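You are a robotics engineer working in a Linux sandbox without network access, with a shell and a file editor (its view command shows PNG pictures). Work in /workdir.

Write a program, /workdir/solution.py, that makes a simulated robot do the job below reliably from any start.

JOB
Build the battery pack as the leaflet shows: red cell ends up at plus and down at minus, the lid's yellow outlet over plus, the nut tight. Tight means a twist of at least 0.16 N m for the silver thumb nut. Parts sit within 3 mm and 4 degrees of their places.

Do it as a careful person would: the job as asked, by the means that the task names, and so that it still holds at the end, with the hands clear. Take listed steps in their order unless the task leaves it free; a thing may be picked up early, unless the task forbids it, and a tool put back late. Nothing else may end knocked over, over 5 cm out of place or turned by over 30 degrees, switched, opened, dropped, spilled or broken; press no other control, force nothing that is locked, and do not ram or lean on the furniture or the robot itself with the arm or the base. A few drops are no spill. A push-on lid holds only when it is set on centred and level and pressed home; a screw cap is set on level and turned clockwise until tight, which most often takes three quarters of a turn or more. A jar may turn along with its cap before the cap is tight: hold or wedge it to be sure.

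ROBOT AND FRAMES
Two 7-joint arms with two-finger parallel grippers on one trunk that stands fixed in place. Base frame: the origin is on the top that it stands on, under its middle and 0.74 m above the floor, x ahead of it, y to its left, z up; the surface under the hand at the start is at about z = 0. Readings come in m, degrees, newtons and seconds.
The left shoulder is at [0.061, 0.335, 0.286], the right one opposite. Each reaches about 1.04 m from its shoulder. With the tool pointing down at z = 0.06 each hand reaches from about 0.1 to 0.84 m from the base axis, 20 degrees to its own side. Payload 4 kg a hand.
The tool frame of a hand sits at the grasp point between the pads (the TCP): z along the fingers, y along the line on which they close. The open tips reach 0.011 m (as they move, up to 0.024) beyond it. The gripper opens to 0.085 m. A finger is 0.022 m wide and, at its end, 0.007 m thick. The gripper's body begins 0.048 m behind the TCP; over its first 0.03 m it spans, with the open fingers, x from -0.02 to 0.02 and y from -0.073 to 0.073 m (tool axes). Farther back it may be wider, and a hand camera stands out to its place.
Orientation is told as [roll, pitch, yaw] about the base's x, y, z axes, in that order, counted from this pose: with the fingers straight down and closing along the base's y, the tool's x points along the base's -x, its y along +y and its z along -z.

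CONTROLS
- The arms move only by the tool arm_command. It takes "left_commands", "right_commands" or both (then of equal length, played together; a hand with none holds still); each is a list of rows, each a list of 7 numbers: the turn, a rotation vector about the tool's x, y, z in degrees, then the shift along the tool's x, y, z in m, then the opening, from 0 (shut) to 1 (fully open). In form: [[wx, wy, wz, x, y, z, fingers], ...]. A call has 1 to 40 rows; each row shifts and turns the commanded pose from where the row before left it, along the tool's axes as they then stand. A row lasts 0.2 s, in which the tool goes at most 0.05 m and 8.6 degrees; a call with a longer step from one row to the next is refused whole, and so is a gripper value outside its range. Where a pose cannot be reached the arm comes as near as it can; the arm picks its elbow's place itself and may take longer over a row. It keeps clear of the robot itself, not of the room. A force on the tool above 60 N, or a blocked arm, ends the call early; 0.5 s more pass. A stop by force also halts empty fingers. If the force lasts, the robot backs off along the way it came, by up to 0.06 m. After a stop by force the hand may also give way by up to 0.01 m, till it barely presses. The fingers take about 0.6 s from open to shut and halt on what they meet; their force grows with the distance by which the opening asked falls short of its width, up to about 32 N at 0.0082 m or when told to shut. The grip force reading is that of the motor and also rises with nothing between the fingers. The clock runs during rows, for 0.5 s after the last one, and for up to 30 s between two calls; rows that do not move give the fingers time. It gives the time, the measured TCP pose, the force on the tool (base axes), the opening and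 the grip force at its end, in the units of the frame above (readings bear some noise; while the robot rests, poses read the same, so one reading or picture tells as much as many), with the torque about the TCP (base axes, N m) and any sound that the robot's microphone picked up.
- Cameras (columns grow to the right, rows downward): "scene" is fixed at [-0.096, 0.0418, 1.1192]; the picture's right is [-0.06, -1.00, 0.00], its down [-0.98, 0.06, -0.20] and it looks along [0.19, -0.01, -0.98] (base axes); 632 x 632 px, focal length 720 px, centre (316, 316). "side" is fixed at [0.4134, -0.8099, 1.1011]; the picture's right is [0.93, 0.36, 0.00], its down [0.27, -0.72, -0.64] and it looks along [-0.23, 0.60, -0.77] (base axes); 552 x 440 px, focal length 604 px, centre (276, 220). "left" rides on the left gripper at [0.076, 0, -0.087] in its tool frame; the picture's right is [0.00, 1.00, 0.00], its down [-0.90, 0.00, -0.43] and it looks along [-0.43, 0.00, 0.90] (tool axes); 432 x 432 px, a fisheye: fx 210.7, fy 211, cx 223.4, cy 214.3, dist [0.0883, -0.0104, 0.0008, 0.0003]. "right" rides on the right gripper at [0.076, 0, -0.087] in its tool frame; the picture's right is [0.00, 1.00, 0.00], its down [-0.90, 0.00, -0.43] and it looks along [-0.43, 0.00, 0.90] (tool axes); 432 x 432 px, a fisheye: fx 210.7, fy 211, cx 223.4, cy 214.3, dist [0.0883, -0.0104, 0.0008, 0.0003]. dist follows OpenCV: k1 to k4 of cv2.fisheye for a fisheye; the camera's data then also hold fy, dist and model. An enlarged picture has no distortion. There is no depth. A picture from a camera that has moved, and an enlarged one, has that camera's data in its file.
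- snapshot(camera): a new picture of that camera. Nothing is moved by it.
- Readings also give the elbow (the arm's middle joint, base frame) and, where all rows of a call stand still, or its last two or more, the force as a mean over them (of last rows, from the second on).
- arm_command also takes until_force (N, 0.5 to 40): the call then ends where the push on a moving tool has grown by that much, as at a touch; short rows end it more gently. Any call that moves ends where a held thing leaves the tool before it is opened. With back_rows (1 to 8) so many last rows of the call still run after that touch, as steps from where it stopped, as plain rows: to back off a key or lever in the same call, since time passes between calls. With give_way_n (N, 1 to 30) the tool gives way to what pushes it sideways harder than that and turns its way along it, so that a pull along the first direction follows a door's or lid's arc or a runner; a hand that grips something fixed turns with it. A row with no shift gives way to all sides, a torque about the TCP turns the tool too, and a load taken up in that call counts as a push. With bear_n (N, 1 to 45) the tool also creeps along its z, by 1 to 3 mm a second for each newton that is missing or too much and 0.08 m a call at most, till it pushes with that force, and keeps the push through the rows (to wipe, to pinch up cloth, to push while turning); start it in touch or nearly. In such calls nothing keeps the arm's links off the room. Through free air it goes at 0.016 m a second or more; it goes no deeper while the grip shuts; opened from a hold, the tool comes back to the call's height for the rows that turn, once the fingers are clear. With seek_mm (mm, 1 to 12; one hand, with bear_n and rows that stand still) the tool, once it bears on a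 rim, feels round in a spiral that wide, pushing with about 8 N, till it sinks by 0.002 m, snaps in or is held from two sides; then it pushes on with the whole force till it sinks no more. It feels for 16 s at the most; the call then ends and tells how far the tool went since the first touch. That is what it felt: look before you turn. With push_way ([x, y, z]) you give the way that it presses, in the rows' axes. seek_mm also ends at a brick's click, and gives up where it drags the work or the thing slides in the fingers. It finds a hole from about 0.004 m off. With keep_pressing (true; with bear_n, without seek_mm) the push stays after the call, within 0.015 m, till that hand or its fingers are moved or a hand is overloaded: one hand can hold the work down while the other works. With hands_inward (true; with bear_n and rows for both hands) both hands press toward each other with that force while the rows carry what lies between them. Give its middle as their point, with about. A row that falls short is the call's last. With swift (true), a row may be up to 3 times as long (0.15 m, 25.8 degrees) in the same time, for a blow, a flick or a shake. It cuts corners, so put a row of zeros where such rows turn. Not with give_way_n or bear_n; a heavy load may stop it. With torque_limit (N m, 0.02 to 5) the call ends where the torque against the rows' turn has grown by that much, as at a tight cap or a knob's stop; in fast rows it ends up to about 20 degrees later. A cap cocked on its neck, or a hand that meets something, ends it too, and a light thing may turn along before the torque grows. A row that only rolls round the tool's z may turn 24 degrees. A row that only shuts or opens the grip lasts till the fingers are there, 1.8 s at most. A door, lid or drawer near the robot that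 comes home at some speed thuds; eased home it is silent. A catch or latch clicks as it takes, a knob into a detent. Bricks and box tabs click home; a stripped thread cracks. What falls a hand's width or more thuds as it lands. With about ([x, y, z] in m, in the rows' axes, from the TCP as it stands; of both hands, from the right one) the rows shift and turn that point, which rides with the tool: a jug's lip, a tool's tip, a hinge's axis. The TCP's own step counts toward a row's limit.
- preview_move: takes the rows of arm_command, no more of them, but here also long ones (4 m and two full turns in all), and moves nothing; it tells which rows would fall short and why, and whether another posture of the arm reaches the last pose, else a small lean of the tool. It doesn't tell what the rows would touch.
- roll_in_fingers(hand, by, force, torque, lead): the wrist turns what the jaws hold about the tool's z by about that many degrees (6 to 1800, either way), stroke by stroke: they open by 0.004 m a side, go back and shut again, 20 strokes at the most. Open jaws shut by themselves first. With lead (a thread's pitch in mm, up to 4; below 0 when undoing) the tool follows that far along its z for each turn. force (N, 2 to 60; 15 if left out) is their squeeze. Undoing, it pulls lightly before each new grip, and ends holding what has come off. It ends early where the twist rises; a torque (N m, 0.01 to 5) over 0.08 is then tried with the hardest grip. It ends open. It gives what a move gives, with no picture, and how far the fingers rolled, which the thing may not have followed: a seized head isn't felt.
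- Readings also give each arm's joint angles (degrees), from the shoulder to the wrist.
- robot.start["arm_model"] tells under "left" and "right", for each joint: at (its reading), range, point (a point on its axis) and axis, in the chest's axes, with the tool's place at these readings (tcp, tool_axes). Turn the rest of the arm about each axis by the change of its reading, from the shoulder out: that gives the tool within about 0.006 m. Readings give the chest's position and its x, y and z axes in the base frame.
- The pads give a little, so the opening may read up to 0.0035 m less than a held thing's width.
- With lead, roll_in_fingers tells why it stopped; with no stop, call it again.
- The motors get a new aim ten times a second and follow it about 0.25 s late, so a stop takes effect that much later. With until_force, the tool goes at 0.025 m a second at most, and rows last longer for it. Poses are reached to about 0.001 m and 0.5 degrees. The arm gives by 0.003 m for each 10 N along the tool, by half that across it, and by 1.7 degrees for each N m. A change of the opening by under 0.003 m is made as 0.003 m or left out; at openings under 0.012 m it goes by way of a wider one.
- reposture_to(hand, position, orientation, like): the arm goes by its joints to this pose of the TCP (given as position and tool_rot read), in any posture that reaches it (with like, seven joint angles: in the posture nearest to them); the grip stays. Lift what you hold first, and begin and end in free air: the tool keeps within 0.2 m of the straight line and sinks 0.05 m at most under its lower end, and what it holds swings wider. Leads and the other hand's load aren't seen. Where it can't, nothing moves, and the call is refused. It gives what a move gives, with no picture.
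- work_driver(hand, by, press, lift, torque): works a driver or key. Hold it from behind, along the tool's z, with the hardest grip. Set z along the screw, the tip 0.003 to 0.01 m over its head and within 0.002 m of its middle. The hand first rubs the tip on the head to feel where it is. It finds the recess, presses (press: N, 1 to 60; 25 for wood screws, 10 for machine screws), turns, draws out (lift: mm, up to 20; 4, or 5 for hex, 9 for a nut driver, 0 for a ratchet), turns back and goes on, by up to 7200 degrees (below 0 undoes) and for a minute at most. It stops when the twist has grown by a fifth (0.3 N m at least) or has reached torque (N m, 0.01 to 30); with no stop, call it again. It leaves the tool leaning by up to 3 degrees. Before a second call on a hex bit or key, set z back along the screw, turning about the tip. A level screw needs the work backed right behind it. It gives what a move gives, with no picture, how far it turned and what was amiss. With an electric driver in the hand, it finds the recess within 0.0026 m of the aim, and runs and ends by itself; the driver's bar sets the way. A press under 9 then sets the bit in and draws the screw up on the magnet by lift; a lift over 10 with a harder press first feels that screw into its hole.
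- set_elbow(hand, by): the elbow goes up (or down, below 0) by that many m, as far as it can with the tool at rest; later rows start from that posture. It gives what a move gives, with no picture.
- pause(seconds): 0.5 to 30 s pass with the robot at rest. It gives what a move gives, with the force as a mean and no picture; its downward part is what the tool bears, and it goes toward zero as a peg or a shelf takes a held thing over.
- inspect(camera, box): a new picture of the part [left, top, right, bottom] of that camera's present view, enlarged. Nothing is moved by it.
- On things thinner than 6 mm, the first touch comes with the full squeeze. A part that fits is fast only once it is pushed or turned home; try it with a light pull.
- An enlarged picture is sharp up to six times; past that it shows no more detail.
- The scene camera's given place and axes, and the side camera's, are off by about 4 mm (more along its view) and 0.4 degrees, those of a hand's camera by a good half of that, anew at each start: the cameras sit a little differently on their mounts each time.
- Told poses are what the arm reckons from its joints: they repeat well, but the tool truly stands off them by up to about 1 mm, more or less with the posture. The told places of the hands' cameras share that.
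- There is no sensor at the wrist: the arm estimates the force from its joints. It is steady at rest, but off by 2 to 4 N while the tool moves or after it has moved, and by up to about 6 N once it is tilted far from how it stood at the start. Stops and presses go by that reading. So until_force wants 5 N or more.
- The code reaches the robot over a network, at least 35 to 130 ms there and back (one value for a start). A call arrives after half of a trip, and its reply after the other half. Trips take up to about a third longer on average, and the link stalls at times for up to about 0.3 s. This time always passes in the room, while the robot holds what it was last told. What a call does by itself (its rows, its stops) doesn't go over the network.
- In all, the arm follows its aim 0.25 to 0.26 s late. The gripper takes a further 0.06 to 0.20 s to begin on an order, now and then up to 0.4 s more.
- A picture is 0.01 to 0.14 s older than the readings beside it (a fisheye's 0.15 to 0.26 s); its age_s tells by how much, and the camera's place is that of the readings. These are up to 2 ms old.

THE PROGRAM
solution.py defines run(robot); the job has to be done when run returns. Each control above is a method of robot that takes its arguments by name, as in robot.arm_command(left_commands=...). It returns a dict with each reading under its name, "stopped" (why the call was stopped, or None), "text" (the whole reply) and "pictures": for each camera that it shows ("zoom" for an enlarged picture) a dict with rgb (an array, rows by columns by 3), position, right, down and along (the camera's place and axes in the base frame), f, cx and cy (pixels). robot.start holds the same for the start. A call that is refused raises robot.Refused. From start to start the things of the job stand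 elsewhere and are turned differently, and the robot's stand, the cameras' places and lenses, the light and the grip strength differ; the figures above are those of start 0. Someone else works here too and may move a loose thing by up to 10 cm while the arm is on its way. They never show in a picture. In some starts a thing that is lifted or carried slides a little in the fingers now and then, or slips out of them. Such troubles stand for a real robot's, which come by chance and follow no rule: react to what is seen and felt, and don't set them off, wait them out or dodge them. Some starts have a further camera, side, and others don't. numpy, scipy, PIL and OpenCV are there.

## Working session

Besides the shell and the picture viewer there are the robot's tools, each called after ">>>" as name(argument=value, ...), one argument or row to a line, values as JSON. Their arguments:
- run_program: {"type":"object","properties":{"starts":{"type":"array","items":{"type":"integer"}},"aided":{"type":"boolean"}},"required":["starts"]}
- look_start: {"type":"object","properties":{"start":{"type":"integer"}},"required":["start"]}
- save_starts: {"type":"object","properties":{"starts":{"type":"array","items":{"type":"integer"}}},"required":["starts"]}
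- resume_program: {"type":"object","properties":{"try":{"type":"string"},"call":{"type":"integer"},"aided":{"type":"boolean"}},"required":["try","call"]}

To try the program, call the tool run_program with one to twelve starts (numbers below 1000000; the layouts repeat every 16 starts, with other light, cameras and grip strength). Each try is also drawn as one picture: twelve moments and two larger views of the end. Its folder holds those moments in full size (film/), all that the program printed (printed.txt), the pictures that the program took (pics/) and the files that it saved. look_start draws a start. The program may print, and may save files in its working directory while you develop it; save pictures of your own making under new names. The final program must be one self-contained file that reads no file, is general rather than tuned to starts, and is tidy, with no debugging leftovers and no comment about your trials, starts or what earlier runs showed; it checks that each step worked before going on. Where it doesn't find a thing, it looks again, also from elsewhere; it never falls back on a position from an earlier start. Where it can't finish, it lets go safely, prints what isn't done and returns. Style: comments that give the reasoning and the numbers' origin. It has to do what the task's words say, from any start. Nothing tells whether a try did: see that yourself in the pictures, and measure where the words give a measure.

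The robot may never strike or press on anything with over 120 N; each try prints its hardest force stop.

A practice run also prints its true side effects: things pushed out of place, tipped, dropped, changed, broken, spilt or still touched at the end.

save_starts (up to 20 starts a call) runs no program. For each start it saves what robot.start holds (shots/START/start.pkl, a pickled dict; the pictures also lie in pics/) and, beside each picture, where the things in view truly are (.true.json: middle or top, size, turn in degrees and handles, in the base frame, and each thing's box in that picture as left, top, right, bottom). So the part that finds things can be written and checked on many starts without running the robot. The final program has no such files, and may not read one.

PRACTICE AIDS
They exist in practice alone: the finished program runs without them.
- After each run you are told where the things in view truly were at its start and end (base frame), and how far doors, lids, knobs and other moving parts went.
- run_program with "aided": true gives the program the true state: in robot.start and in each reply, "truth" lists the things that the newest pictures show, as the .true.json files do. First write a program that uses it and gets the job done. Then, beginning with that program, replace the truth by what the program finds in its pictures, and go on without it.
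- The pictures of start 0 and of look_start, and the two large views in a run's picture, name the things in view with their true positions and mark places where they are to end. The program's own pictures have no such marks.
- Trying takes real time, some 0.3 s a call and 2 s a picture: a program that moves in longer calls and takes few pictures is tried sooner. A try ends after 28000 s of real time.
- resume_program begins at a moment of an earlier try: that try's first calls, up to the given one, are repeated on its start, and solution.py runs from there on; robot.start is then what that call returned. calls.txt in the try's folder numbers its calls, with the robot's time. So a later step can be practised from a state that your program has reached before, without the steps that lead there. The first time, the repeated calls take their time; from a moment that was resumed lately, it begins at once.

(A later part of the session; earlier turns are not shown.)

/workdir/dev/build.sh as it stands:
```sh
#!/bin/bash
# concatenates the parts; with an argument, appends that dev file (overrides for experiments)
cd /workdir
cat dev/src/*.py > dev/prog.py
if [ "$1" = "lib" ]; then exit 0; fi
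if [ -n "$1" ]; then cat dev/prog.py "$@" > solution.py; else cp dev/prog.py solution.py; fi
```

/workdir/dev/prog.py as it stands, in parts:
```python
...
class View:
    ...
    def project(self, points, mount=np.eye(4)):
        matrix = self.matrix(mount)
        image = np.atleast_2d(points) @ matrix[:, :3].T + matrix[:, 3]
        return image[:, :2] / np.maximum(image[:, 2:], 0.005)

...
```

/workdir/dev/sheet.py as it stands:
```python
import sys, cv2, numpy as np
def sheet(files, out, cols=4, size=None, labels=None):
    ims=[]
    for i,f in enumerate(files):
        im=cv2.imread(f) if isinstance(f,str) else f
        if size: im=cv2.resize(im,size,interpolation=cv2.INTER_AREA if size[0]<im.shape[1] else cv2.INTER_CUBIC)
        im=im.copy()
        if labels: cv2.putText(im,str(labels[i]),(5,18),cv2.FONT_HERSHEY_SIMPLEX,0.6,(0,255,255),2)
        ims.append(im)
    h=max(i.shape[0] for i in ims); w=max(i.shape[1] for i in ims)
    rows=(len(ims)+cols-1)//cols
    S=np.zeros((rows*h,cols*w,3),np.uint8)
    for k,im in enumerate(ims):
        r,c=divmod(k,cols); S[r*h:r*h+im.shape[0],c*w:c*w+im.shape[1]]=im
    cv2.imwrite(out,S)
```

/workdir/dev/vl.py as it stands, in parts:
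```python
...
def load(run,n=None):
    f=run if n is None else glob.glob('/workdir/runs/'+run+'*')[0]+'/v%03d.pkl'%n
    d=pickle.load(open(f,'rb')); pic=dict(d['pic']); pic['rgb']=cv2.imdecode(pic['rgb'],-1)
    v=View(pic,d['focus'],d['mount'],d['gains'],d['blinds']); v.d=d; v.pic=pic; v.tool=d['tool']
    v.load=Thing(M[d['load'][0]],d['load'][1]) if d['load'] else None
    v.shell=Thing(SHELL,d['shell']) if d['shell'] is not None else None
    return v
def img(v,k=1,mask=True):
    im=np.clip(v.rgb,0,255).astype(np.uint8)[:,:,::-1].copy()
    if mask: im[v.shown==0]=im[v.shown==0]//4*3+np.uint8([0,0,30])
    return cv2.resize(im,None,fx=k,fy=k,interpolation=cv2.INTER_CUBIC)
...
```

```bash
cd /workdir && cat dev/debug.py dev/short.py dev/res.py dev/x_drop.py dev/vl.py dev/vs.py dev/ed.py
```

```text
# ======================= dev overlay =======================
import time as _time, pickle as _pickle, os as _os
_S = dict(n=0, rig=None, truth=None, t0=_time.time())
np.set_printoptions(suppress=True, linewidth=200)
_NAMES={'cell':'green cell','spacer':'blue cell spacer','lid':'black contact lid','nut':'silver thumb nut','shell':'white pack shell','rack':'wooden cell rack','leaflet':'leaflet'}
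_LOG = None
def _log(*a):
    global _LOG
    if _LOG is None: _LOG = open('log.txt','a')
    print('[%5.1f c%d r%3.0f]' % (_S['rig'].readings['time'], _S.get('calls',0), _time.time()-_S['t0']), *a, flush=True, file=_LOG)
def _mm(v): return np.round(np.asarray(v)*1000,1)
def _T(t): return 'None' if t is None else '%s m%.2f %s up%s b%.1f' % (t.model.name, t.match, _mm(t.place), np.round(t.up,2), bearing(t.pose[:3,0]))
def _true(t):
    c=[q for q in _S['truth'] or [] if q['name']==_NAMES[t.model.name]]
    if not c: return ''
    q=min(c,key=lambda q:norm(q['centre']-t.place)); return '| true %s tilt %s yaw %s'%(q['centre'],q['tilt'],q['yaw'])
def _draw(view, things, tag):
    im=np.clip(view.rgb,0,255).astype(np.uint8)[:,:,::-1].copy(); im[view.shown==0]=im[view.shown==0]//2+np.uint8([0,0,50])
    for t in things:
        if t is None: continue
        at=facing(t.model,t.pose,view.eye); e=t.model.edges; P=carried(at,e[:,:3]); tw=view.eye-P
        vis=(np.maximum(*[(e[:,i:i+3]@at[:3,:3].T*tw).sum(1) for i in(6,9)])>0)&(P[:,2]>t.floor)
        for u,v in np.clip(view.project(P[vis]),-99,9999): cv2.circle(im,(int(round(u)),int(round(v))),1,(0,255,255),-1)
        u,v=view.project(t.place)[0]; cv2.putText(im,'%s %.2f'%(t.model.name[:2],t.match),(int(np.clip(u,0,im.shape[1]-70))+8,int(np.clip(v,15,im.shape[0]))),cv2.FONT_HERSHEY_SIMPLEX,.5,(255,0,255),2)
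    cv2.putText(im,'%d %s'%(view.n,tag),(5,im.shape[0]-8),cv2.FONT_HERSHEY_SIMPLEX,.6,(255,255,0),2)
    cv2.imwrite('v%03d_%s.jpg'%(view.n,tag),im)
def _wrap(owner, name, after=None, before=None):
    f = globals()[name] if owner is None else getattr(owner, name)
    def g(*a, **k):
        if before: before(*a, **k)
        r = f(*a, **k)
        if after: after(r, *a, **k)
        return r
    if owner is None: globals()[name] = g
    else: setattr(owner, name, g)
class _Spy:
    def __init__(s, robot): s.__dict__['r'] = robot
    def __getattr__(s, name):
        f = getattr(s.r, name)
        if name in ('start', 'Refused'): return f
        def g(**k):
            _S['calls'] = _S.get('calls', 0) + 1
            try: r = f(**k)
            except s.r.Refused as e: _log('  REFUSED', name, e, k if name == 'reposture_to' else ''); raise
            if name == 'inspect': _S['truth'] = r.get('truth'); _S['pic'] = r['pictures']['zoom']
            if name == 'preview_move' and 'every row is in reach' not in r['text']: _log('  preview:', r['text'][:170].replace('\n',' '))
            if r.get('stopped') or 'seek_mm' in k:
                h = 'left' if 'left_commands' in k else 'right'
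                _log('  stop:', str(r.get('stopped')).replace('stopped in ','').replace('on the tool changed by as much as was asked; the commanded pose now lies on the row','')[:50], r[h+'_position'], 'F', r[h+'_wrist_force'], 'T', r[h+'_wrist_torque'], 'w', r[h+'_grip_width'])
            if name == 'reposture_to':
                h = k['hand']; dq = np.array(r[h+'_joint angles'])-k['like']
                if abs(dq).max() > 25: _log('  posture', h, np.round(r[h+'_joint angles']), 'want', np.round(k['like']))
            for l in r.get('text','').split('\n'):
                if name != 'preview_move' and name != 'inspect' and l and not l.startswith(('left_','right_','chest','time','stopped','stops so far','right joints','left joints','fingers rolled','strokes')): _log('  text:', l[:200])
            return r
        return g
def _keep(view, cam, box, focus):
    _S['n'] += 1; view.n = _S['n']; _S['view'] = view
    pic = dict(_S['pic']); ok, png = cv2.imencode('.png', np.asarray(pic['rgb'])); pic['rgb'] = png
    _pickle.dump(dict(pic=pic, focus=focus, mount=cam.mount, gains=cam.gains, blinds=cam.blinds(), truth=_S['truth'], camera=cam.name,
                      tool=cam.arm.tool if cam.arm else None, load=(cam.arm.load.model.name, cam.arm.load.pose) if cam.arm and cam.arm.load else None,
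                      shell=cam.arm.shell.pose if cam.arm and cam.arm.shell else None), open('v%03d.pkl' % view.n, 'wb'))
_wrap(Camera, 'enlarged', _keep)
_wrap(Rig, '__init__', lambda r, s, robot: _S.update(rig=s))
def _noted(r, s, view, close=False):
    _draw(view, r + [s.rack], 'close' if close else 'survey')
    _log(' note v%d' % view.n, ' '.join('%s%.2f(%d,%d,%d)' % (t.model.name[0], t.match, *(t.place*1000)) for t in r), 'complete' if s.is_complete() else '')
_wrap(Bench, 'note', _noted)
_wrap(Bench, 'note_leaflets', lambda r, s, view: (_draw(view, s.leaflets+[s.shell], 'leaf'), _log(' leaflets', [_T(t) for t in s.leaflets])))
_wrap(None, 'refined', lambda r, view, part: _log(' refined v%d' % view.n, _T(r), _true(r)))
def _held(r, view, load, tool):
    if r is None: _log(' held v%d None' % view.n); _draw(view, [Thing(load.model, tool@load.pose)], 'heldnone'); return
    t = Thing(r.model, tool@r.pose); t.match = r.match = view.match(t); _draw(view, [t], 'held')
    _log(' held v%d %s m%.2f d%s turn%s' % (view.n, r.model.name, r.match, _mm(r.place-load.place), np.round(turn_vector(swing(load.pose[:3,2], r.pose[:3,2])),1)), _mm(t.place), _true(t))
_wrap(None, 'as_held', _held)
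def _seat(r, view, seat, shell):
    t = seated_at(seat, shell); t.pose = shifted(t.pose, (r or 0)*Z); t.match = view.match(t); _draw(view, [t], 'seat')
    _log(' seat v%d %s h=%s m%.2f' % (view.n, seat.model.name, None if r is None else round(r*1000,1), t.match), _true(t))
_wrap(None, 'height_over_seat', _seat)
_wrap(None, 'plus_lead', lambda r, view, shell: (_draw(view, [Thing(SHELL, shell, view.match(Thing(SHELL, shell)))], 'calib'), _S.setdefault('lead', []).append(round(float(r),2))))
_wrap(Job, 'calibrate', lambda r, s, arm: _log('calibrated', arm.side, _T(arm.shell), 'mount', _mm(arm.camera.mount[:3,3]), np.round(turn_vector(arm.camera.mount[:3,:3]),2), 'gains', np.round(arm.camera.gains,2), 'lead', _S.pop('lead'), _true(arm.shell)))
def lean_of(tool): return np.array([angle(tool[:3,2], -Z)])
def _P(p):
    rel = p.release(p.load)
    return '%s %s left=%d pick yaw %.0f lean %.0f tw %.0f z %.1f -> %s yaw %.0f lean %.0f tw %.0f' % (p.arm.side, p.part.model.name, p.moves_left, yaw_of(p.tool), norm(lean_of(p.tool)), p.arm.twist(p.tool), p.tool[2,3]*1000, _mm(p.place), yaw_of(rel), norm(lean_of(rel)), p.arm.twist(rel))
_wrap(Job, 'choose', lambda r, s, model: _log('PLAN', _P(r)))
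_wrap(Job, 'adapted', lambda r, s, plan, may_seat: (r.place is not plan.place and (norm(r.place-plan.place)>1e-6 or r.across != plan.across)) and _log('ADAPTED', _P(r)))
_wrap(Job, 'pick', lambda r, s, plan: _log(' picked w', plan.arm.reading('grip_width'), 'N', plan.arm.reading('grasp_force'), 'q', plan.arm.reading('joint angles')))
_wrap(Job, 'set_in', lambda r, s, plan: _log(' set_in', r, 'off', _mm(plan.arm.tool[:3,3]-plan.release(plan.arm.load)[:3,3])))
def _turned(r, s, h, deg, torque):
    q = s.rig.readings; yaw = None
    if _S['truth'] is not None:
        yaw = [(t['yaw'], t['centre'][2], t['tilt']) for t in s.rig.robot.r.inspect(camera=s.arm.side, box=[150,200,300,350])['truth'] if 'thumb' in t['name']]; _S['calls'] += 1
    _log(' turn_nut h%.1f by %.0f torque %.2f ->' % (h*1000, deg, torque), r, q.get('fingers rolled'), q.get('strokes'), yaw, q[s.arm.side+'_position'], q[s.arm.side+'_joint angles'])
_wrap(Job, 'turn_nut', _turned)
_wrap(Arm, 'travel', lambda r, s, goal, room: r or _log('  no way', s.side, _mm(s.aim[:3,3]), '->', _mm(goal[:3,3]), np.round(s.posture(goal))))
_wrap(Setback, '__init__', lambda r, s, why: _log('SETBACK', why))
_MODELS = {m.name: m for m in (CELL, SPACER, LID, NUT, SHELL, RACK, LEAFLET)}
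def _pk(t): return None if t is None else (t.model.name, t.pose, t.match, t.floor)
def _un(t): return None if t is None else Thing(_MODELS[t[0]], *t[1:])
def _dump(job):
    b, st = job.bench, job.rig.robot.start
    start = _S.get('start') or {k: v for k, v in st.items() if k != 'truth'}
    if not _os.path.exists('start0.pkl'): _pickle.dump(start, open('start0.pkl', 'wb'))
    _pickle.dump(dict(shell=_pk(b.shell), rack=_pk(b.rack), leaflets=[_pk(t) for t in b.leaflets], loose=[_pk(t) for t in b.loose],
        filled=[SEATS.index(s) for s in b.filled], mirages=[_pk(t) for t in b.mirages], arm=job.arm and job.arm.side,
        arms=[(a.aim, a.opening, a.ordered, _pk(a.load), _pk(a.shell), a.camera.mount, a.camera.gains) for a in job.rig.arms],
        gains=[c.gains for c in job.rig.cameras], readings={k: v for k, v in job.rig.readings.items() if k not in ('pictures', 'truth')}),
        open('state_%d.pkl' % _S.get('calls', 0), 'wb'))
    _log('STEP', 'filled', sorted(SEATS.index(s) for s in b.filled), 'loose', ' '.join('%s%.2f(%d,%d,%d)' % (t.model.name[0], t.match, *(t.place*1000)) for t in b.loose))
_wrap(Job, 'step', before=_dump)
def _restore(job, s):
    b = job.bench
    b.shell, b.rack = _un(s['shell']), _un(s['rack']); b.leaflets, b.loose, b.mirages = ([_un(t) for t in s[k]] for k in ('leaflets', 'loose', 'mirages'))
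    b.filled = [SEATS[i] for i in s['filled']]; job.arm = {a.side: a for a in job.rig.arms}.get(s['arm'])
    for a, v in zip(job.rig.arms, s['arms']):
        a.aim, a.opening, a.ordered = v[:3]; a.load, a.shell = _un(v[3]), _un(v[4]); a.camera.mount, a.camera.gains = v[5:]
    for c, g in zip(job.rig.cameras, s['gains']): c.gains = g
    job.rig.readings = s['readings']
RESUME = None   # (run folder, call)
_plain_run = run
def run(robot):
    spy = _Spy(robot)
    if RESUME:
        folder = '/workdir/runs/' + RESUME[0]
        spy.__dict__['start'] = _S['start'] = _pickle.load(open(folder + '/start0.pkl', 'rb')); _S['calls'] = RESUME[1]
        state = _pickle.load(open(folder + '/state_%d.pkl' % RESUME[1], 'rb'))
        _wrap(Job, '__init__', lambda r, s, robot: _restore(s, state))
    _plain_run(spy)
    _log('END')
MOST_STEPS = 20
RESUME=('024_start26',195)
MOST_STEPS=6
def _no_tighten(s): s.is_tight = True
Job.tighten = _no_tighten
_dropped = []
_rnd = None
def _drop(r, s, plan):
    global _rnd
    m = plan.part.model; arm = plan.arm
    if _rnd is None: _rnd = np.random.default_rng(int(abs(plan.part.place[0])*1e4))
    if m in _dropped or plan.moves_left: return
    if m is CELL and _rnd.random() < .5 and len(s.bench.filled) < 3: return
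    _dropped.append(m); room = s.bench.room()
    for _ in range(30):
        f = _rnd.random()*.8; p = arm.aim[:3,3] + f*(s.bench.shell.place-arm.aim[:3,3])*[1,1,0] + _rnd.normal(0,.02,3)*[1,1,0]
        t = arm.hover(tool_pose(p, yaw_of(arm.aim)+_rnd.normal(0,30), turn(Z,_rnd.random()*360)@X*_rnd.random()*55), room, arm.outline())
        if t[2,3] < .2 and arm.travel(t, room): break
    arm.set_fingers(FULL_OPENING); arm.ordered = FULL_OPENING
    raise Setback('DROPPED ' + m.name)
_wrap(Job, 'pick', _drop)
def _no_tighten(s): s.is_tight = True
Job.tighten = _no_tighten
MOST_STEPS = 28
import sys,glob,pickle,time,re; sys.path.insert(0,'/workdir/dev')
from prog import *
from sheet import sheet
np.set_printoptions(suppress=True, linewidth=200)
M={m.name:m for m in (CELL,SPACER,LID,NUT,SHELL,RACK)}
NAMES={'cell':'green cell','spacer':'blue cell spacer','lid':'black contact lid','nut':'silver thumb nut','shell':'white pack shell','rack':'wooden cell rack','leaflet':'leaflet'}
def load(run,n=None):
    f=run if n is None else glob.glob('/workdir/runs/'+run+'*')[0]+'/v%03d.pkl'%n
    d=pickle.load(open(f,'rb')); pic=dict(d['pic']); pic['rgb']=cv2.imdecode(pic['rgb'],-1)
    v=View(pic,d['focus'],d['mount'],d['gains'],d['blinds']); v.d=d; v.pic=pic; v.tool=d['tool']
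    v.load=Thing(M[d['load'][0]],d['load'][1]) if d['load'] else None
    v.shell=Thing(SHELL,d['shell']) if d['shell'] is not None else None
    return v
def img(v,k=1,mask=True):
    im=np.clip(v.rgb,0,255).astype(np.uint8)[:,:,::-1].copy()
    if mask: im[v.shown==0]=im[v.shown==0]//4*3+np.uint8([0,0,30])
    return cv2.resize(im,None,fx=k,fy=k,interpolation=cv2.INTER_CUBIC)
def draw(im,view,t,col=(0,255,255),k=1,label=True):
    at=facing(t.model,t.pose,view.eye); e=t.model.edges
    P=carried(at,e[:,:3]); tw=view.eye-P
    vis=(np.maximum(*[(e[:,i:i+3]@at[:3,:3].T*tw).sum(1) for i in(6,9)])>0)&(P[:,2]>t.floor)
    for u,v in np.clip(view.project(P[vis]),-99,9999): cv2.circle(im,(int(round((u+.5)*k-.5)),int(round((v+.5)*k-.5))),1,col,-1)
    u,v=view.project(t.place)[0]*k
    if label: cv2.putText(im,'%s %.2f'%(t.model.name[:2],view.match(t)),(int(np.clip(u,0,im.shape[1]-70))+8,int(np.clip(v,15,im.shape[0]))),cv2.FONT_HERSHEY_SIMPLEX,.5,(255,0,255),2)
    return im
def mm(v): return np.round(np.asarray(v)*1000,1)
def true(v,t):
    c=[q for q in v.d['truth'] or [] if q['name']==NAMES[t.model.name]]
    return min(c,key=lambda q:norm(q['centre']-t.place)) if c else None
import sys,glob; sys.path.insert(0,'/workdir/dev')
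from sheet import *
d=glob.glob('/workdir/runs/'+sys.argv[1]+'*')[0]; fs=[]
for n in sys.argv[2:]:
    fs+=sorted(glob.glob(d+'/v%03d_*.jpg'%int(n))) if n.isdigit() else sorted(glob.glob(d+'/v*_'+n+'.jpg'))
sheet(fs[:20],'/workdir/view/a.png',4 if len(fs)<13 else 5,(400,400) if len(fs)<13 else (340,340))
def sub(f, a, b, n=1):
    s=open(f).read(); assert s.count(a)==n, (f, a, s.count(a)); open(f,'w').write(s.replace(a,b))
R='/workdir/dev/src/'
H,M,V,A,B,P,J=[R+n for n in '00_head.py 10_models.py 20_vision.py 30_arm.py 40_bench.py 50_plan.py 60_job.py'.split()]
D='/workdir/dev/debug.py'
```

```bash
cd /workdir && cp -r dev/src dev/src_v3 && dev/build.sh && wc -l solution.py && python3 -c "import solution"
```

```text
1909 solution.py
```

>>> run_program(
  starts=[100,102],
)

```text
start 100: the program ran to its end; ended at 793 s after 313 calls; force stops 0; side effects: none; picture: runs/027_start100/film.png
truly, at the start (base frame, m): green cell middle [0.36, 0.192, 0.035], turned 87.0 degrees; green cell middle [0.284, 0.239, 0.041], turned 90.0 degrees; green cell middle [0.321, 0.021, 0.035], turned 57.0 degrees; green cell middle [0.284, 0.101, 0.041], turned 90.0 degrees; blue cell spacer middle [0.112, -0.154, 0.006], turned -103.0 degrees; black contact lid middle [0.405, -0.234, 0.011], turned 106.0 degrees; silver thumb nut middle [0.104, 0.027, 0.008], turned -7.0 degrees; leaflet middle [0.502, 0.066, 0.133], turned -94.0 degrees; white pack shell middle [0.249, -0.03, 0.049], turned -90.0 degrees; wooden cell rack middle [0.284, 0.17, 0.015], turned -90.0 degrees; leaflet middle [0.538, 0.59, 0.133], turned -90.0 degrees; wound stator middle [0.229, 0.48, 0.016], turned -90.0 degrees
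truly, at the end (base frame, m): green cell middle [0.249, -0.048, 0.043], turned 115.0 degrees; green cell middle [0.249, -0.013, 0.043], turned 108.0 degrees; green cell middle [0.249, 0.012, 0.043], turned 100.0 degrees; green cell middle [0.249, -0.072, 0.043], turned 131.0 degrees; blue cell spacer middle [0.249, -0.03, 0.062], turned -89.0 degrees; black contact lid middle [0.249, -0.03, 0.083], turned -90.0 degrees; silver thumb nut middle [0.249, -0.03, 0.094], turned 11.0 degrees; wound stator middle [0.229, 0.48, 0.016], turned -90.0 degrees; leaflet middle [0.538, 0.59, 0.133], turned -90.0 degrees; ball bearing middle [0.324, 0.81, 0.024], turned -90.0 degrees; red motor bell middle [0.229, 0.8, 0.024], turned -70.0 degrees; gold shaft nut middle [0.324, 0.86, 0.028], turned 90.0 degrees
The pack is built and the nut is tight.

start 102: the program ran to its end; ended at 805 s after 345 calls; force stops 0; side effects: none; picture: runs/027_start102/film.png
truly, at the start (base frame, m): green cell middle [0.366, -0.44, 0.041], turned 105.0 degrees; green cell middle [0.354, -0.395, 0.041], turned 105.0 degrees; green cell middle [0.37, -0.335, 0.035], turned -103.0 degrees; green cell middle [0.39, -0.528, 0.041], turned 105.0 degrees; blue cell spacer middle [0.338, -0.658, 0.006], turned -119.0 degrees; black contact lid middle [0.41, -0.834, 0.011], turned -44.0 degrees; silver thumb nut middle [0.223, -0.387, 0.008], turned -2.0 degrees; leaflet middle [0.538, 0.09, 0.133], turned -90.0 degrees; white pack shell middle [0.249, -0.53, 0.049], turned -90.0 degrees; wound stator middle [0.229, -0.02, 0.016], turned -90.0 degrees; wooden cell rack middle [0.372, -0.462, 0.015], turned -75.0 degrees; leaflet middle [0.554, -0.551, 0.133], turned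 -89.0 degrees
truly, at the end (base frame, m): green cell middle [0.249, -0.488, 0.043], turned 52.0 degrees; green cell middle [0.249, -0.513, 0.043], turned 78.0 degrees; green cell middle [0.25, -0.548, 0.043], turned 129.0 degrees; green cell middle [0.25, -0.572, 0.043], turned 17.0 degrees; blue cell spacer middle [0.249, -0.53, 0.062], turned -89.0 degrees; black contact lid middle [0.25, -0.53, 0.083], turned -89.0 degrees; silver thumb nut middle [0.249, -0.53, 0.094], turned -61.0 degrees; wound stator middle [0.229, -0.02, 0.016], turned -90.0 degrees; ball bearing middle [0.324, 0.41, 0.024], turned -90.0 degrees; gold shaft nut middle [0.324, 0.36, 0.028], turned 90.0 degrees; bearing peg board middle [0.324, 0.36, 0.013], turned -90.0 degrees; leaflet middle [0.538, 0.09, 0.133], turned -90.0 degrees; spring clamp middle [0.531, 0.639, 0.013], turned 125.0 degrees; ball bearing middle [0.324, 0.31, 0.024], turned -90.0 degrees; red motor bell middle [0.229, 0.3, 0.024], turned -70.0 degrees
Setback: the spacer slipped out of the fingers
Setback: the spacer is not in its seat
Setback: no spacer is where one seemed to be
The pack is built and the nut is tight.
```

View /workdir/runs/027_start100/film.png

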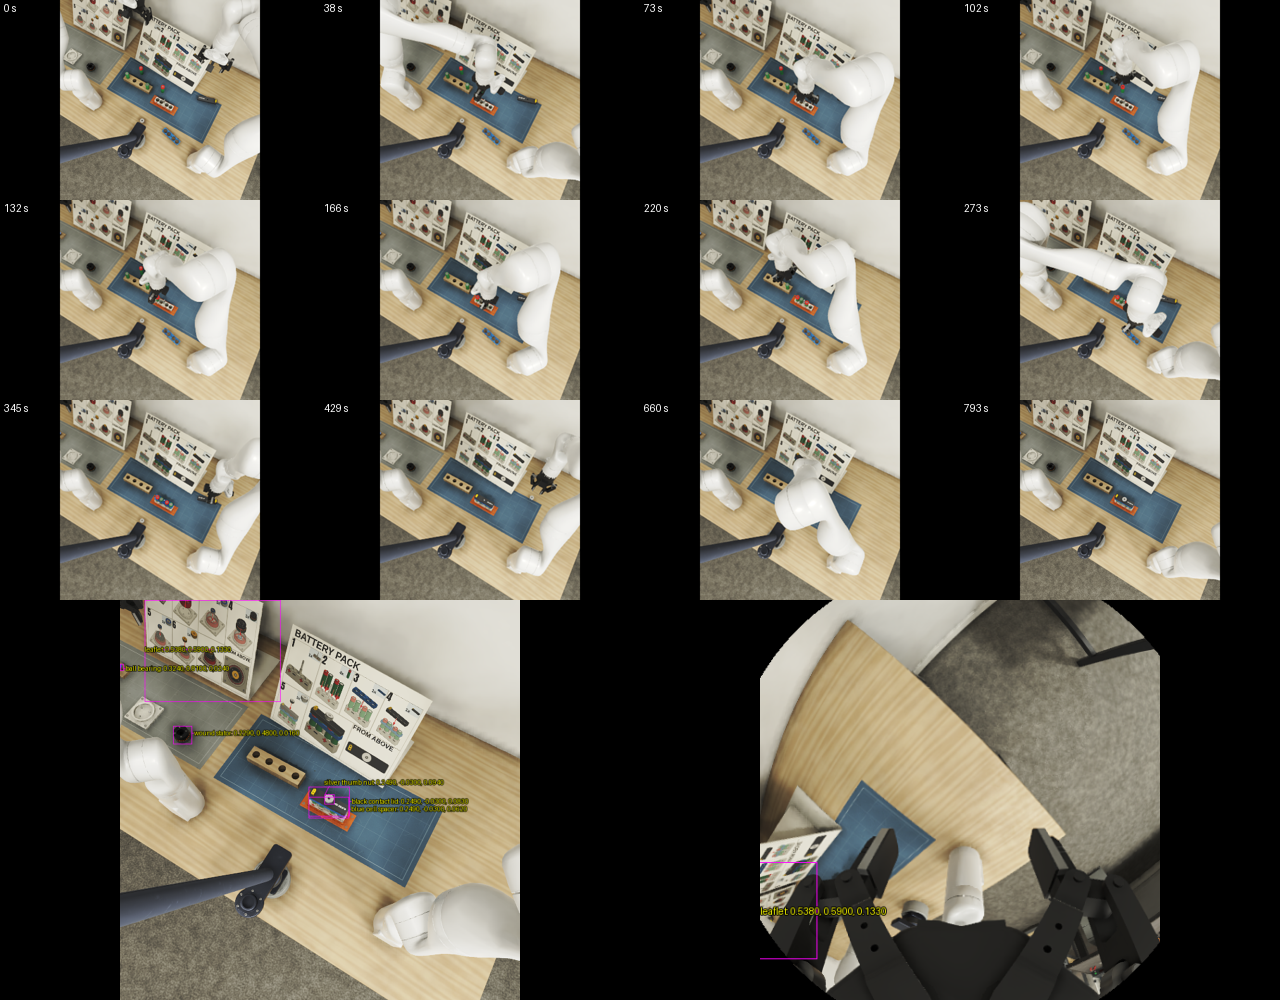

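```bash
cd /workdir && grep -E "STEP|PLAN|SETBACK|ADAPT|held|refined|set_in|seat v" runs/026_start30/log.txt | sed -n 30,90p | cut -c1-220
```

```text
[239.7 c126 r127] STEP filled [0, 2, 3] loose s0.93(61,-741,5) l0.65(320,-707,6) l0.54(360,-111,14) c0.36(236,-432,40) n0.92(274,-568,10)
[243.8 c129 r129]  refined v28 cell m0.84 [ 236.9 -432.2   41. ] up[-0.01 -0.   -1.  ] b-32.2 | true [0.237, -0.433, 0.041] tilt 180 yaw 88.0
[243.8 c131 r130] PLAN right cell left=0 pick yaw 147 lean 6 tw -2 z 68.2 -> [ 198.8 -562.    43. ] yaw 90 lean 5 tw -23
[262.7 c143 r136]  held v30 cell m0.72 d[ 0.3  0.6 -0.1] turn[-0.2  0.3  0. ] [ 152.5 -543.   142.9] | true [0.153, -0.544, 0.143] tilt 180 yaw 31.0
[270.7 c146 r139]  set_in True off [ 0.2  0.4 -0.3]
[278.8 c152 r142]  seat v31 cell h=-0.0 m0.58 | true [0.2, -0.563, 0.043] tilt 180 yaw 31.0
[278.8 c152 r142] STEP filled [0, 1, 2, 3] loose s0.93(61,-741,5) l0.65(320,-707,6) l0.54(360,-111,14) n0.92(274,-568,10) l0.55(273,-380,14)
[282.6 c155 r144]  refined v32 spacer m0.92 [  69.4 -738.1    5.6] up[0. 0. 1.] b67.2 | true [0.069, -0.738, 0.006] tilt 0 yaw -113.0
[282.6 c157 r144] PLAN right spacer left=0 pick yaw 67 lean 0 tw -24 z 25.2 -> [ 198.9 -579.5   61.5] yaw 90 lean 0 tw -29
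[305.2 c170 r151] SETBACK DROPPED spacer
[309.5 c174 r152]  seat v34 spacer h=None m0.00 | true [0.133, -0.668, 0.006] tilt 0 yaw -49.0
[316.6 c177 r158] STEP filled [0, 1, 2, 3] loose l0.54(360,-111,14) l0.55(273,-380,14) s0.97(126,-670,5) l0.64(320,-707,6) n0.98(268,-571,10)
[327.2 c180 r162]  refined v36 spacer m0.96 [ 133.  -667.3    5.6] up[0. 0. 1.] b-49.0 | true [0.133, -0.668, 0.006] tilt 0 yaw -49.0
[327.2 c182 r163] PLAN right spacer left=0 pick yaw 131 lean 0 tw 32 z 25.2 -> [ 198.9 -579.5   61.5] yaw 90 lean 0 tw -34
[350.6 c195 r171]  held v38 spacer m0.77 d[ 1.1  0.7 -0.2] turn[0. 0. 0.] [ 152.1 -599.5  113.8] | true [0.153, -0.6, 0.113] tilt 0 yaw -90.0
[357.1 c198 r174]  set_in True off [-0.2  0.2 -0.5]
[364.8 c204 r177]  seat v39 spacer h=0.7 m0.53 | true [0.2, -0.58, 0.062] tilt 0 yaw -90.0
[364.8 c204 r177] STEP filled [0, 1, 2, 3, 4] loose l0.54(360,-111,14) l0.55(273,-380,14) l0.64(320,-707,6) n0.98(268,-571,10)
[368.7 c207 r180]  refined v40 lid m0.64 [ 324.9 -704.2    7.1] up[0. 0. 1.] b107.5 | true [0.325, -0.704, 0.011] tilt 0 yaw -73.0
[368.7 c209 r180] PLAN right lid left=0 pick yaw 108 lean 0 tw -18 z 25.2 -> [ 198.9 -579.5   79. ] yaw 90 lean 0 tw -29
[390.9 c222 r187] SETBACK DROPPED lid
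[395.9 c226 r189]  seat v42 lid h=None m0.03 | true [0.282, -0.684, 0.011] tilt 0 yaw -70.0
[402.9 c229 r194] STEP filled [0, 1, 2, 3, 4] loose l0.54(360,-111,14) l0.55(273,-380,14) l0.64(276,-687,6) n0.98(269,-571,10)
[412.3 c232 r199]  refined v44 lid m0.67 [ 282.  -684.3    7.1] up[0. 0. 1.] b109.8 | true [0.282, -0.684, 0.011] tilt 0 yaw -70.0
[412.3 c234 r199] PLAN right lid left=0 pick yaw 110 lean 0 tw -13 z 25.2 -> [ 198.9 -579.5   79. ] yaw 90 lean 0 tw -29
[424.4 c241 r204] SETBACK the lid is no longer where it was
[433.1 c247 r207]  seat v46 lid h=None m0.03 | true [0.353, -0.65, 0.011] tilt 0 yaw -56.0
[440.1 c250 r212] STEP filled [0, 1, 2, 3, 4] loose l0.54(360,-111,14) l0.55(273,-380,14) l0.73(347,-652,6) n0.97(269,-571,10)
[448.7 c253 r215]  refined v48 lid m0.67 [ 352.5 -649.3    7.1] up[0. 0. 1.] b124.6 | true [0.353, -0.65, 0.011] tilt 0 yaw -56.0
[448.7 c255 r216] PLAN right lid left=0 pick yaw 125 lean 0 tw -9 z 25.2 -> [ 198.9 -579.5   79. ] yaw 90 lean 0 tw -31
[470.9 c268 r227]  held v50 lid m0.45 d[ 0.2  0.5 -0.1] turn[ 0.  -0.5  0. ] [ 152.2 -598.7  115. ] | true [0.153, -0.599, 0.119] tilt 0 yaw -90.0
[476.8 c271 r230]  set_in True off [-0.2 -0.3 -0.1]
[484.1 c277 r232]  seat v51 lid h=-0.2 m0.70 | true [0.199, -0.58, 0.083] tilt 0 yaw -90.0
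[484.1 c277 r232] STEP filled [0, 1, 2, 3, 4, 5] loose l0.54(360,-111,14) l0.55(273,-380,14) n0.97(269,-571,10)
[490.0 c280 r235]  refined v52 nut m0.95 [ 274.7 -568.1   10.5] up[0. 0. 1.] b-20.0 | true [0.275, -0.569, 0.008] tilt 0 yaw -132.0
[490.0 c282 r236] PLAN right nut left=0 pick yaw 160 lean 0 tw 27 z 28.2 -> [ 198.9 -579.5  102.5] yaw -180 lean 0 tw 61
[515.5 c295 r245] SETBACK DROPPED nut
[521.7 c299 r248]  seat v54 nut h=None m0.04 | true [0.256, -0.599, 0.008] tilt 180 yaw 27.0
[528.7 c302 r251] STEP filled [0, 1, 2, 3, 4, 5] loose l0.54(360,-111,14) l0.55(273,-380,14) n0.98(250,-602,10)
[536.6 c305 r254]  refined v56 nut m0.89 [ 258.1 -599.1   10.5] up[0. 0. 1.] b-4.5 | true [0.256, -0.599, 0.008] tilt 180 yaw 27.0
[536.6 c307 r255] PLAN right nut left=0 pick yaw 176 lean 0 tw 49 z 28.1 -> [ 198.9 -579.5  102.5] yaw -180 lean 0 tw 61
[557.5 c320 r262]  held v58 nut m0.50 d[-2.4  0.1  5.4] turn[ 0. -1.  0.] [ 177.3 -533.3  112.9] | true [0.177, -0.533, 0.116] tilt 180 yaw 32.0
[563.5 c324 r264]  set_in True off [-0.1 -0.3 -7.7]
[576.5 c331 r271]  seat v59 nut h=-5.2 m0.66 | true [0.199, -0.58, 0.094] tilt 180 yaw -120.0
[576.5 c331 r271] SETBACK the nut is not in its seat
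[580.5 c335 r272]  seat v60 nut h=-5.1 m0.66 | true [0.199, -0.58, 0.094] tilt 180 yaw -120.0
[587.5 c338 r276] STEP filled [0, 1, 2, 3, 4, 5] loose l0.54(360,-111,14) l0.55(273,-380,14) n0.94(193,-582,96)
[596.4 c341 r280]  refined v62 nut m0.78 [ 200.3 -577.9   96.5] up[0. 0. 1.] b44.7 | true [0.199, -0.58, 0.094] tilt 180 yaw -120.0
[596.4 c343 r280] PLAN right nut left=0 pick yaw 90 lean 0 tw -30 z 114.1 -> [ 198.9 -579.5  102.5] yaw -180 lean 0 tw 61
[610.7 c349 r284] SETBACK the nut is no longer where it was
[618.1 c355 r287]  seat v64 nut h=-5.6 m0.68 | true [0.199, -0.58, 0.094] tilt 180 yaw -120.0
[625.2 c358 r291] STEP filled [0, 1, 2, 3, 4, 5] loose l0.54(360,-111,14) l0.55(273,-380,14) n0.94(193,-582,96)
[634.2 c361 r295]  refined v66 nut m0.76 [ 200.5 -578.    96.4] up[0. 0. 1.] b50.0 | true [0.199, -0.58, 0.094] tilt 180 yaw -120.0
[634.2 c363 r295] PLAN right nut left=0 pick yaw 95 lean 0 tw -25 z 114.1 -> [ 198.9 -579.5  102.5] yaw -180 lean 0 tw 61
[648.4 c369 r299] SETBACK the nut is no longer where it was
[655.9 c375 r302]  seat v68 nut h=-4.7 m0.72 | true [0.199, -0.58, 0.094] tilt 180 yaw -120.0
[663.0 c378 r305] STEP filled [0, 1, 2, 3, 4, 5] loose l0.54(360,-111,14) l0.55(273,-380,14) n0.94(193,-582,96)
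[671.9 c381 r309]  refined v70 nut m0.77 [ 198.9 -579.8   96.5] up[0. 0. 1.] b46.8 | true [0.199, -0.58, 0.094] tilt 180 yaw -120.0
[671.9 c383 r309] PLAN right nut left=0 pick yaw 107 lean 0 tw -13 z 114.2 -> [ 198.9 -579.5  102.5] yaw -180 lean 0 tw 61
[696.4 c395 r318]  held v72 nut m0.46 d[-0.7 -0.1  5.7] turn[ 0.  -0.9  0. ] [ 179.5 -533.7  112.4] | true [0.18, -0.534, 0.116] tilt 180 yaw -45.0
[702.4 c399 r321]  set_in True off [ 0.2  0.3 -7.8]
```

```bash
cd /workdir && cat > dev/n1.py <<'E'
from vl import *
ims=[]
for run,n in (('026_start30',52),('026_start30',56),('026_start30',57),('026_start30',58),('026_start30',62),('026_start30',59)):
    v=load(run,n); t=[q for q in v.d['truth'] if 'thumb' in q['name']][0]
    u,w=v.project(np.array(t['centre']))[0]; h=int(0.022/v.pixel)
    im=img(v); c=im[max(0,int(w)-h):int(w)+h,max(0,int(u)-h):int(u)+h]
    print(n,t['centre'],t['tilt'],v.pixel*1000,v.rgb.shape)
    ims.append(cv2.resize(c,(400,400),interpolation=cv2.INTER_CUBIC))
cv2.imwrite('/workdir/view/a.png',np.vstack([np.hstack(ims[:3]),np.hstack(ims[3:])]))
E
cd dev && python3 n1.py
```

```text
52 [0.275, -0.569, 0.008] 0 0.4123577619275176 (432, 432, 3)
56 [0.256, -0.599, 0.008] 180 0.4119006589539648 (432, 432, 3)
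57 [0.256, -0.599, 0.008] 180 0.11354350864714587 (432, 432, 3)
58 [0.177, -0.533, 0.116] 180 0.11604279526850858 (432, 432, 3)
62 [0.199, -0.58, 0.094] 180 0.40966346752879035 (432, 432, 3)
59 [0.199, -0.58, 0.094] 180 0.3681952016676017 (432, 432, 3)
```

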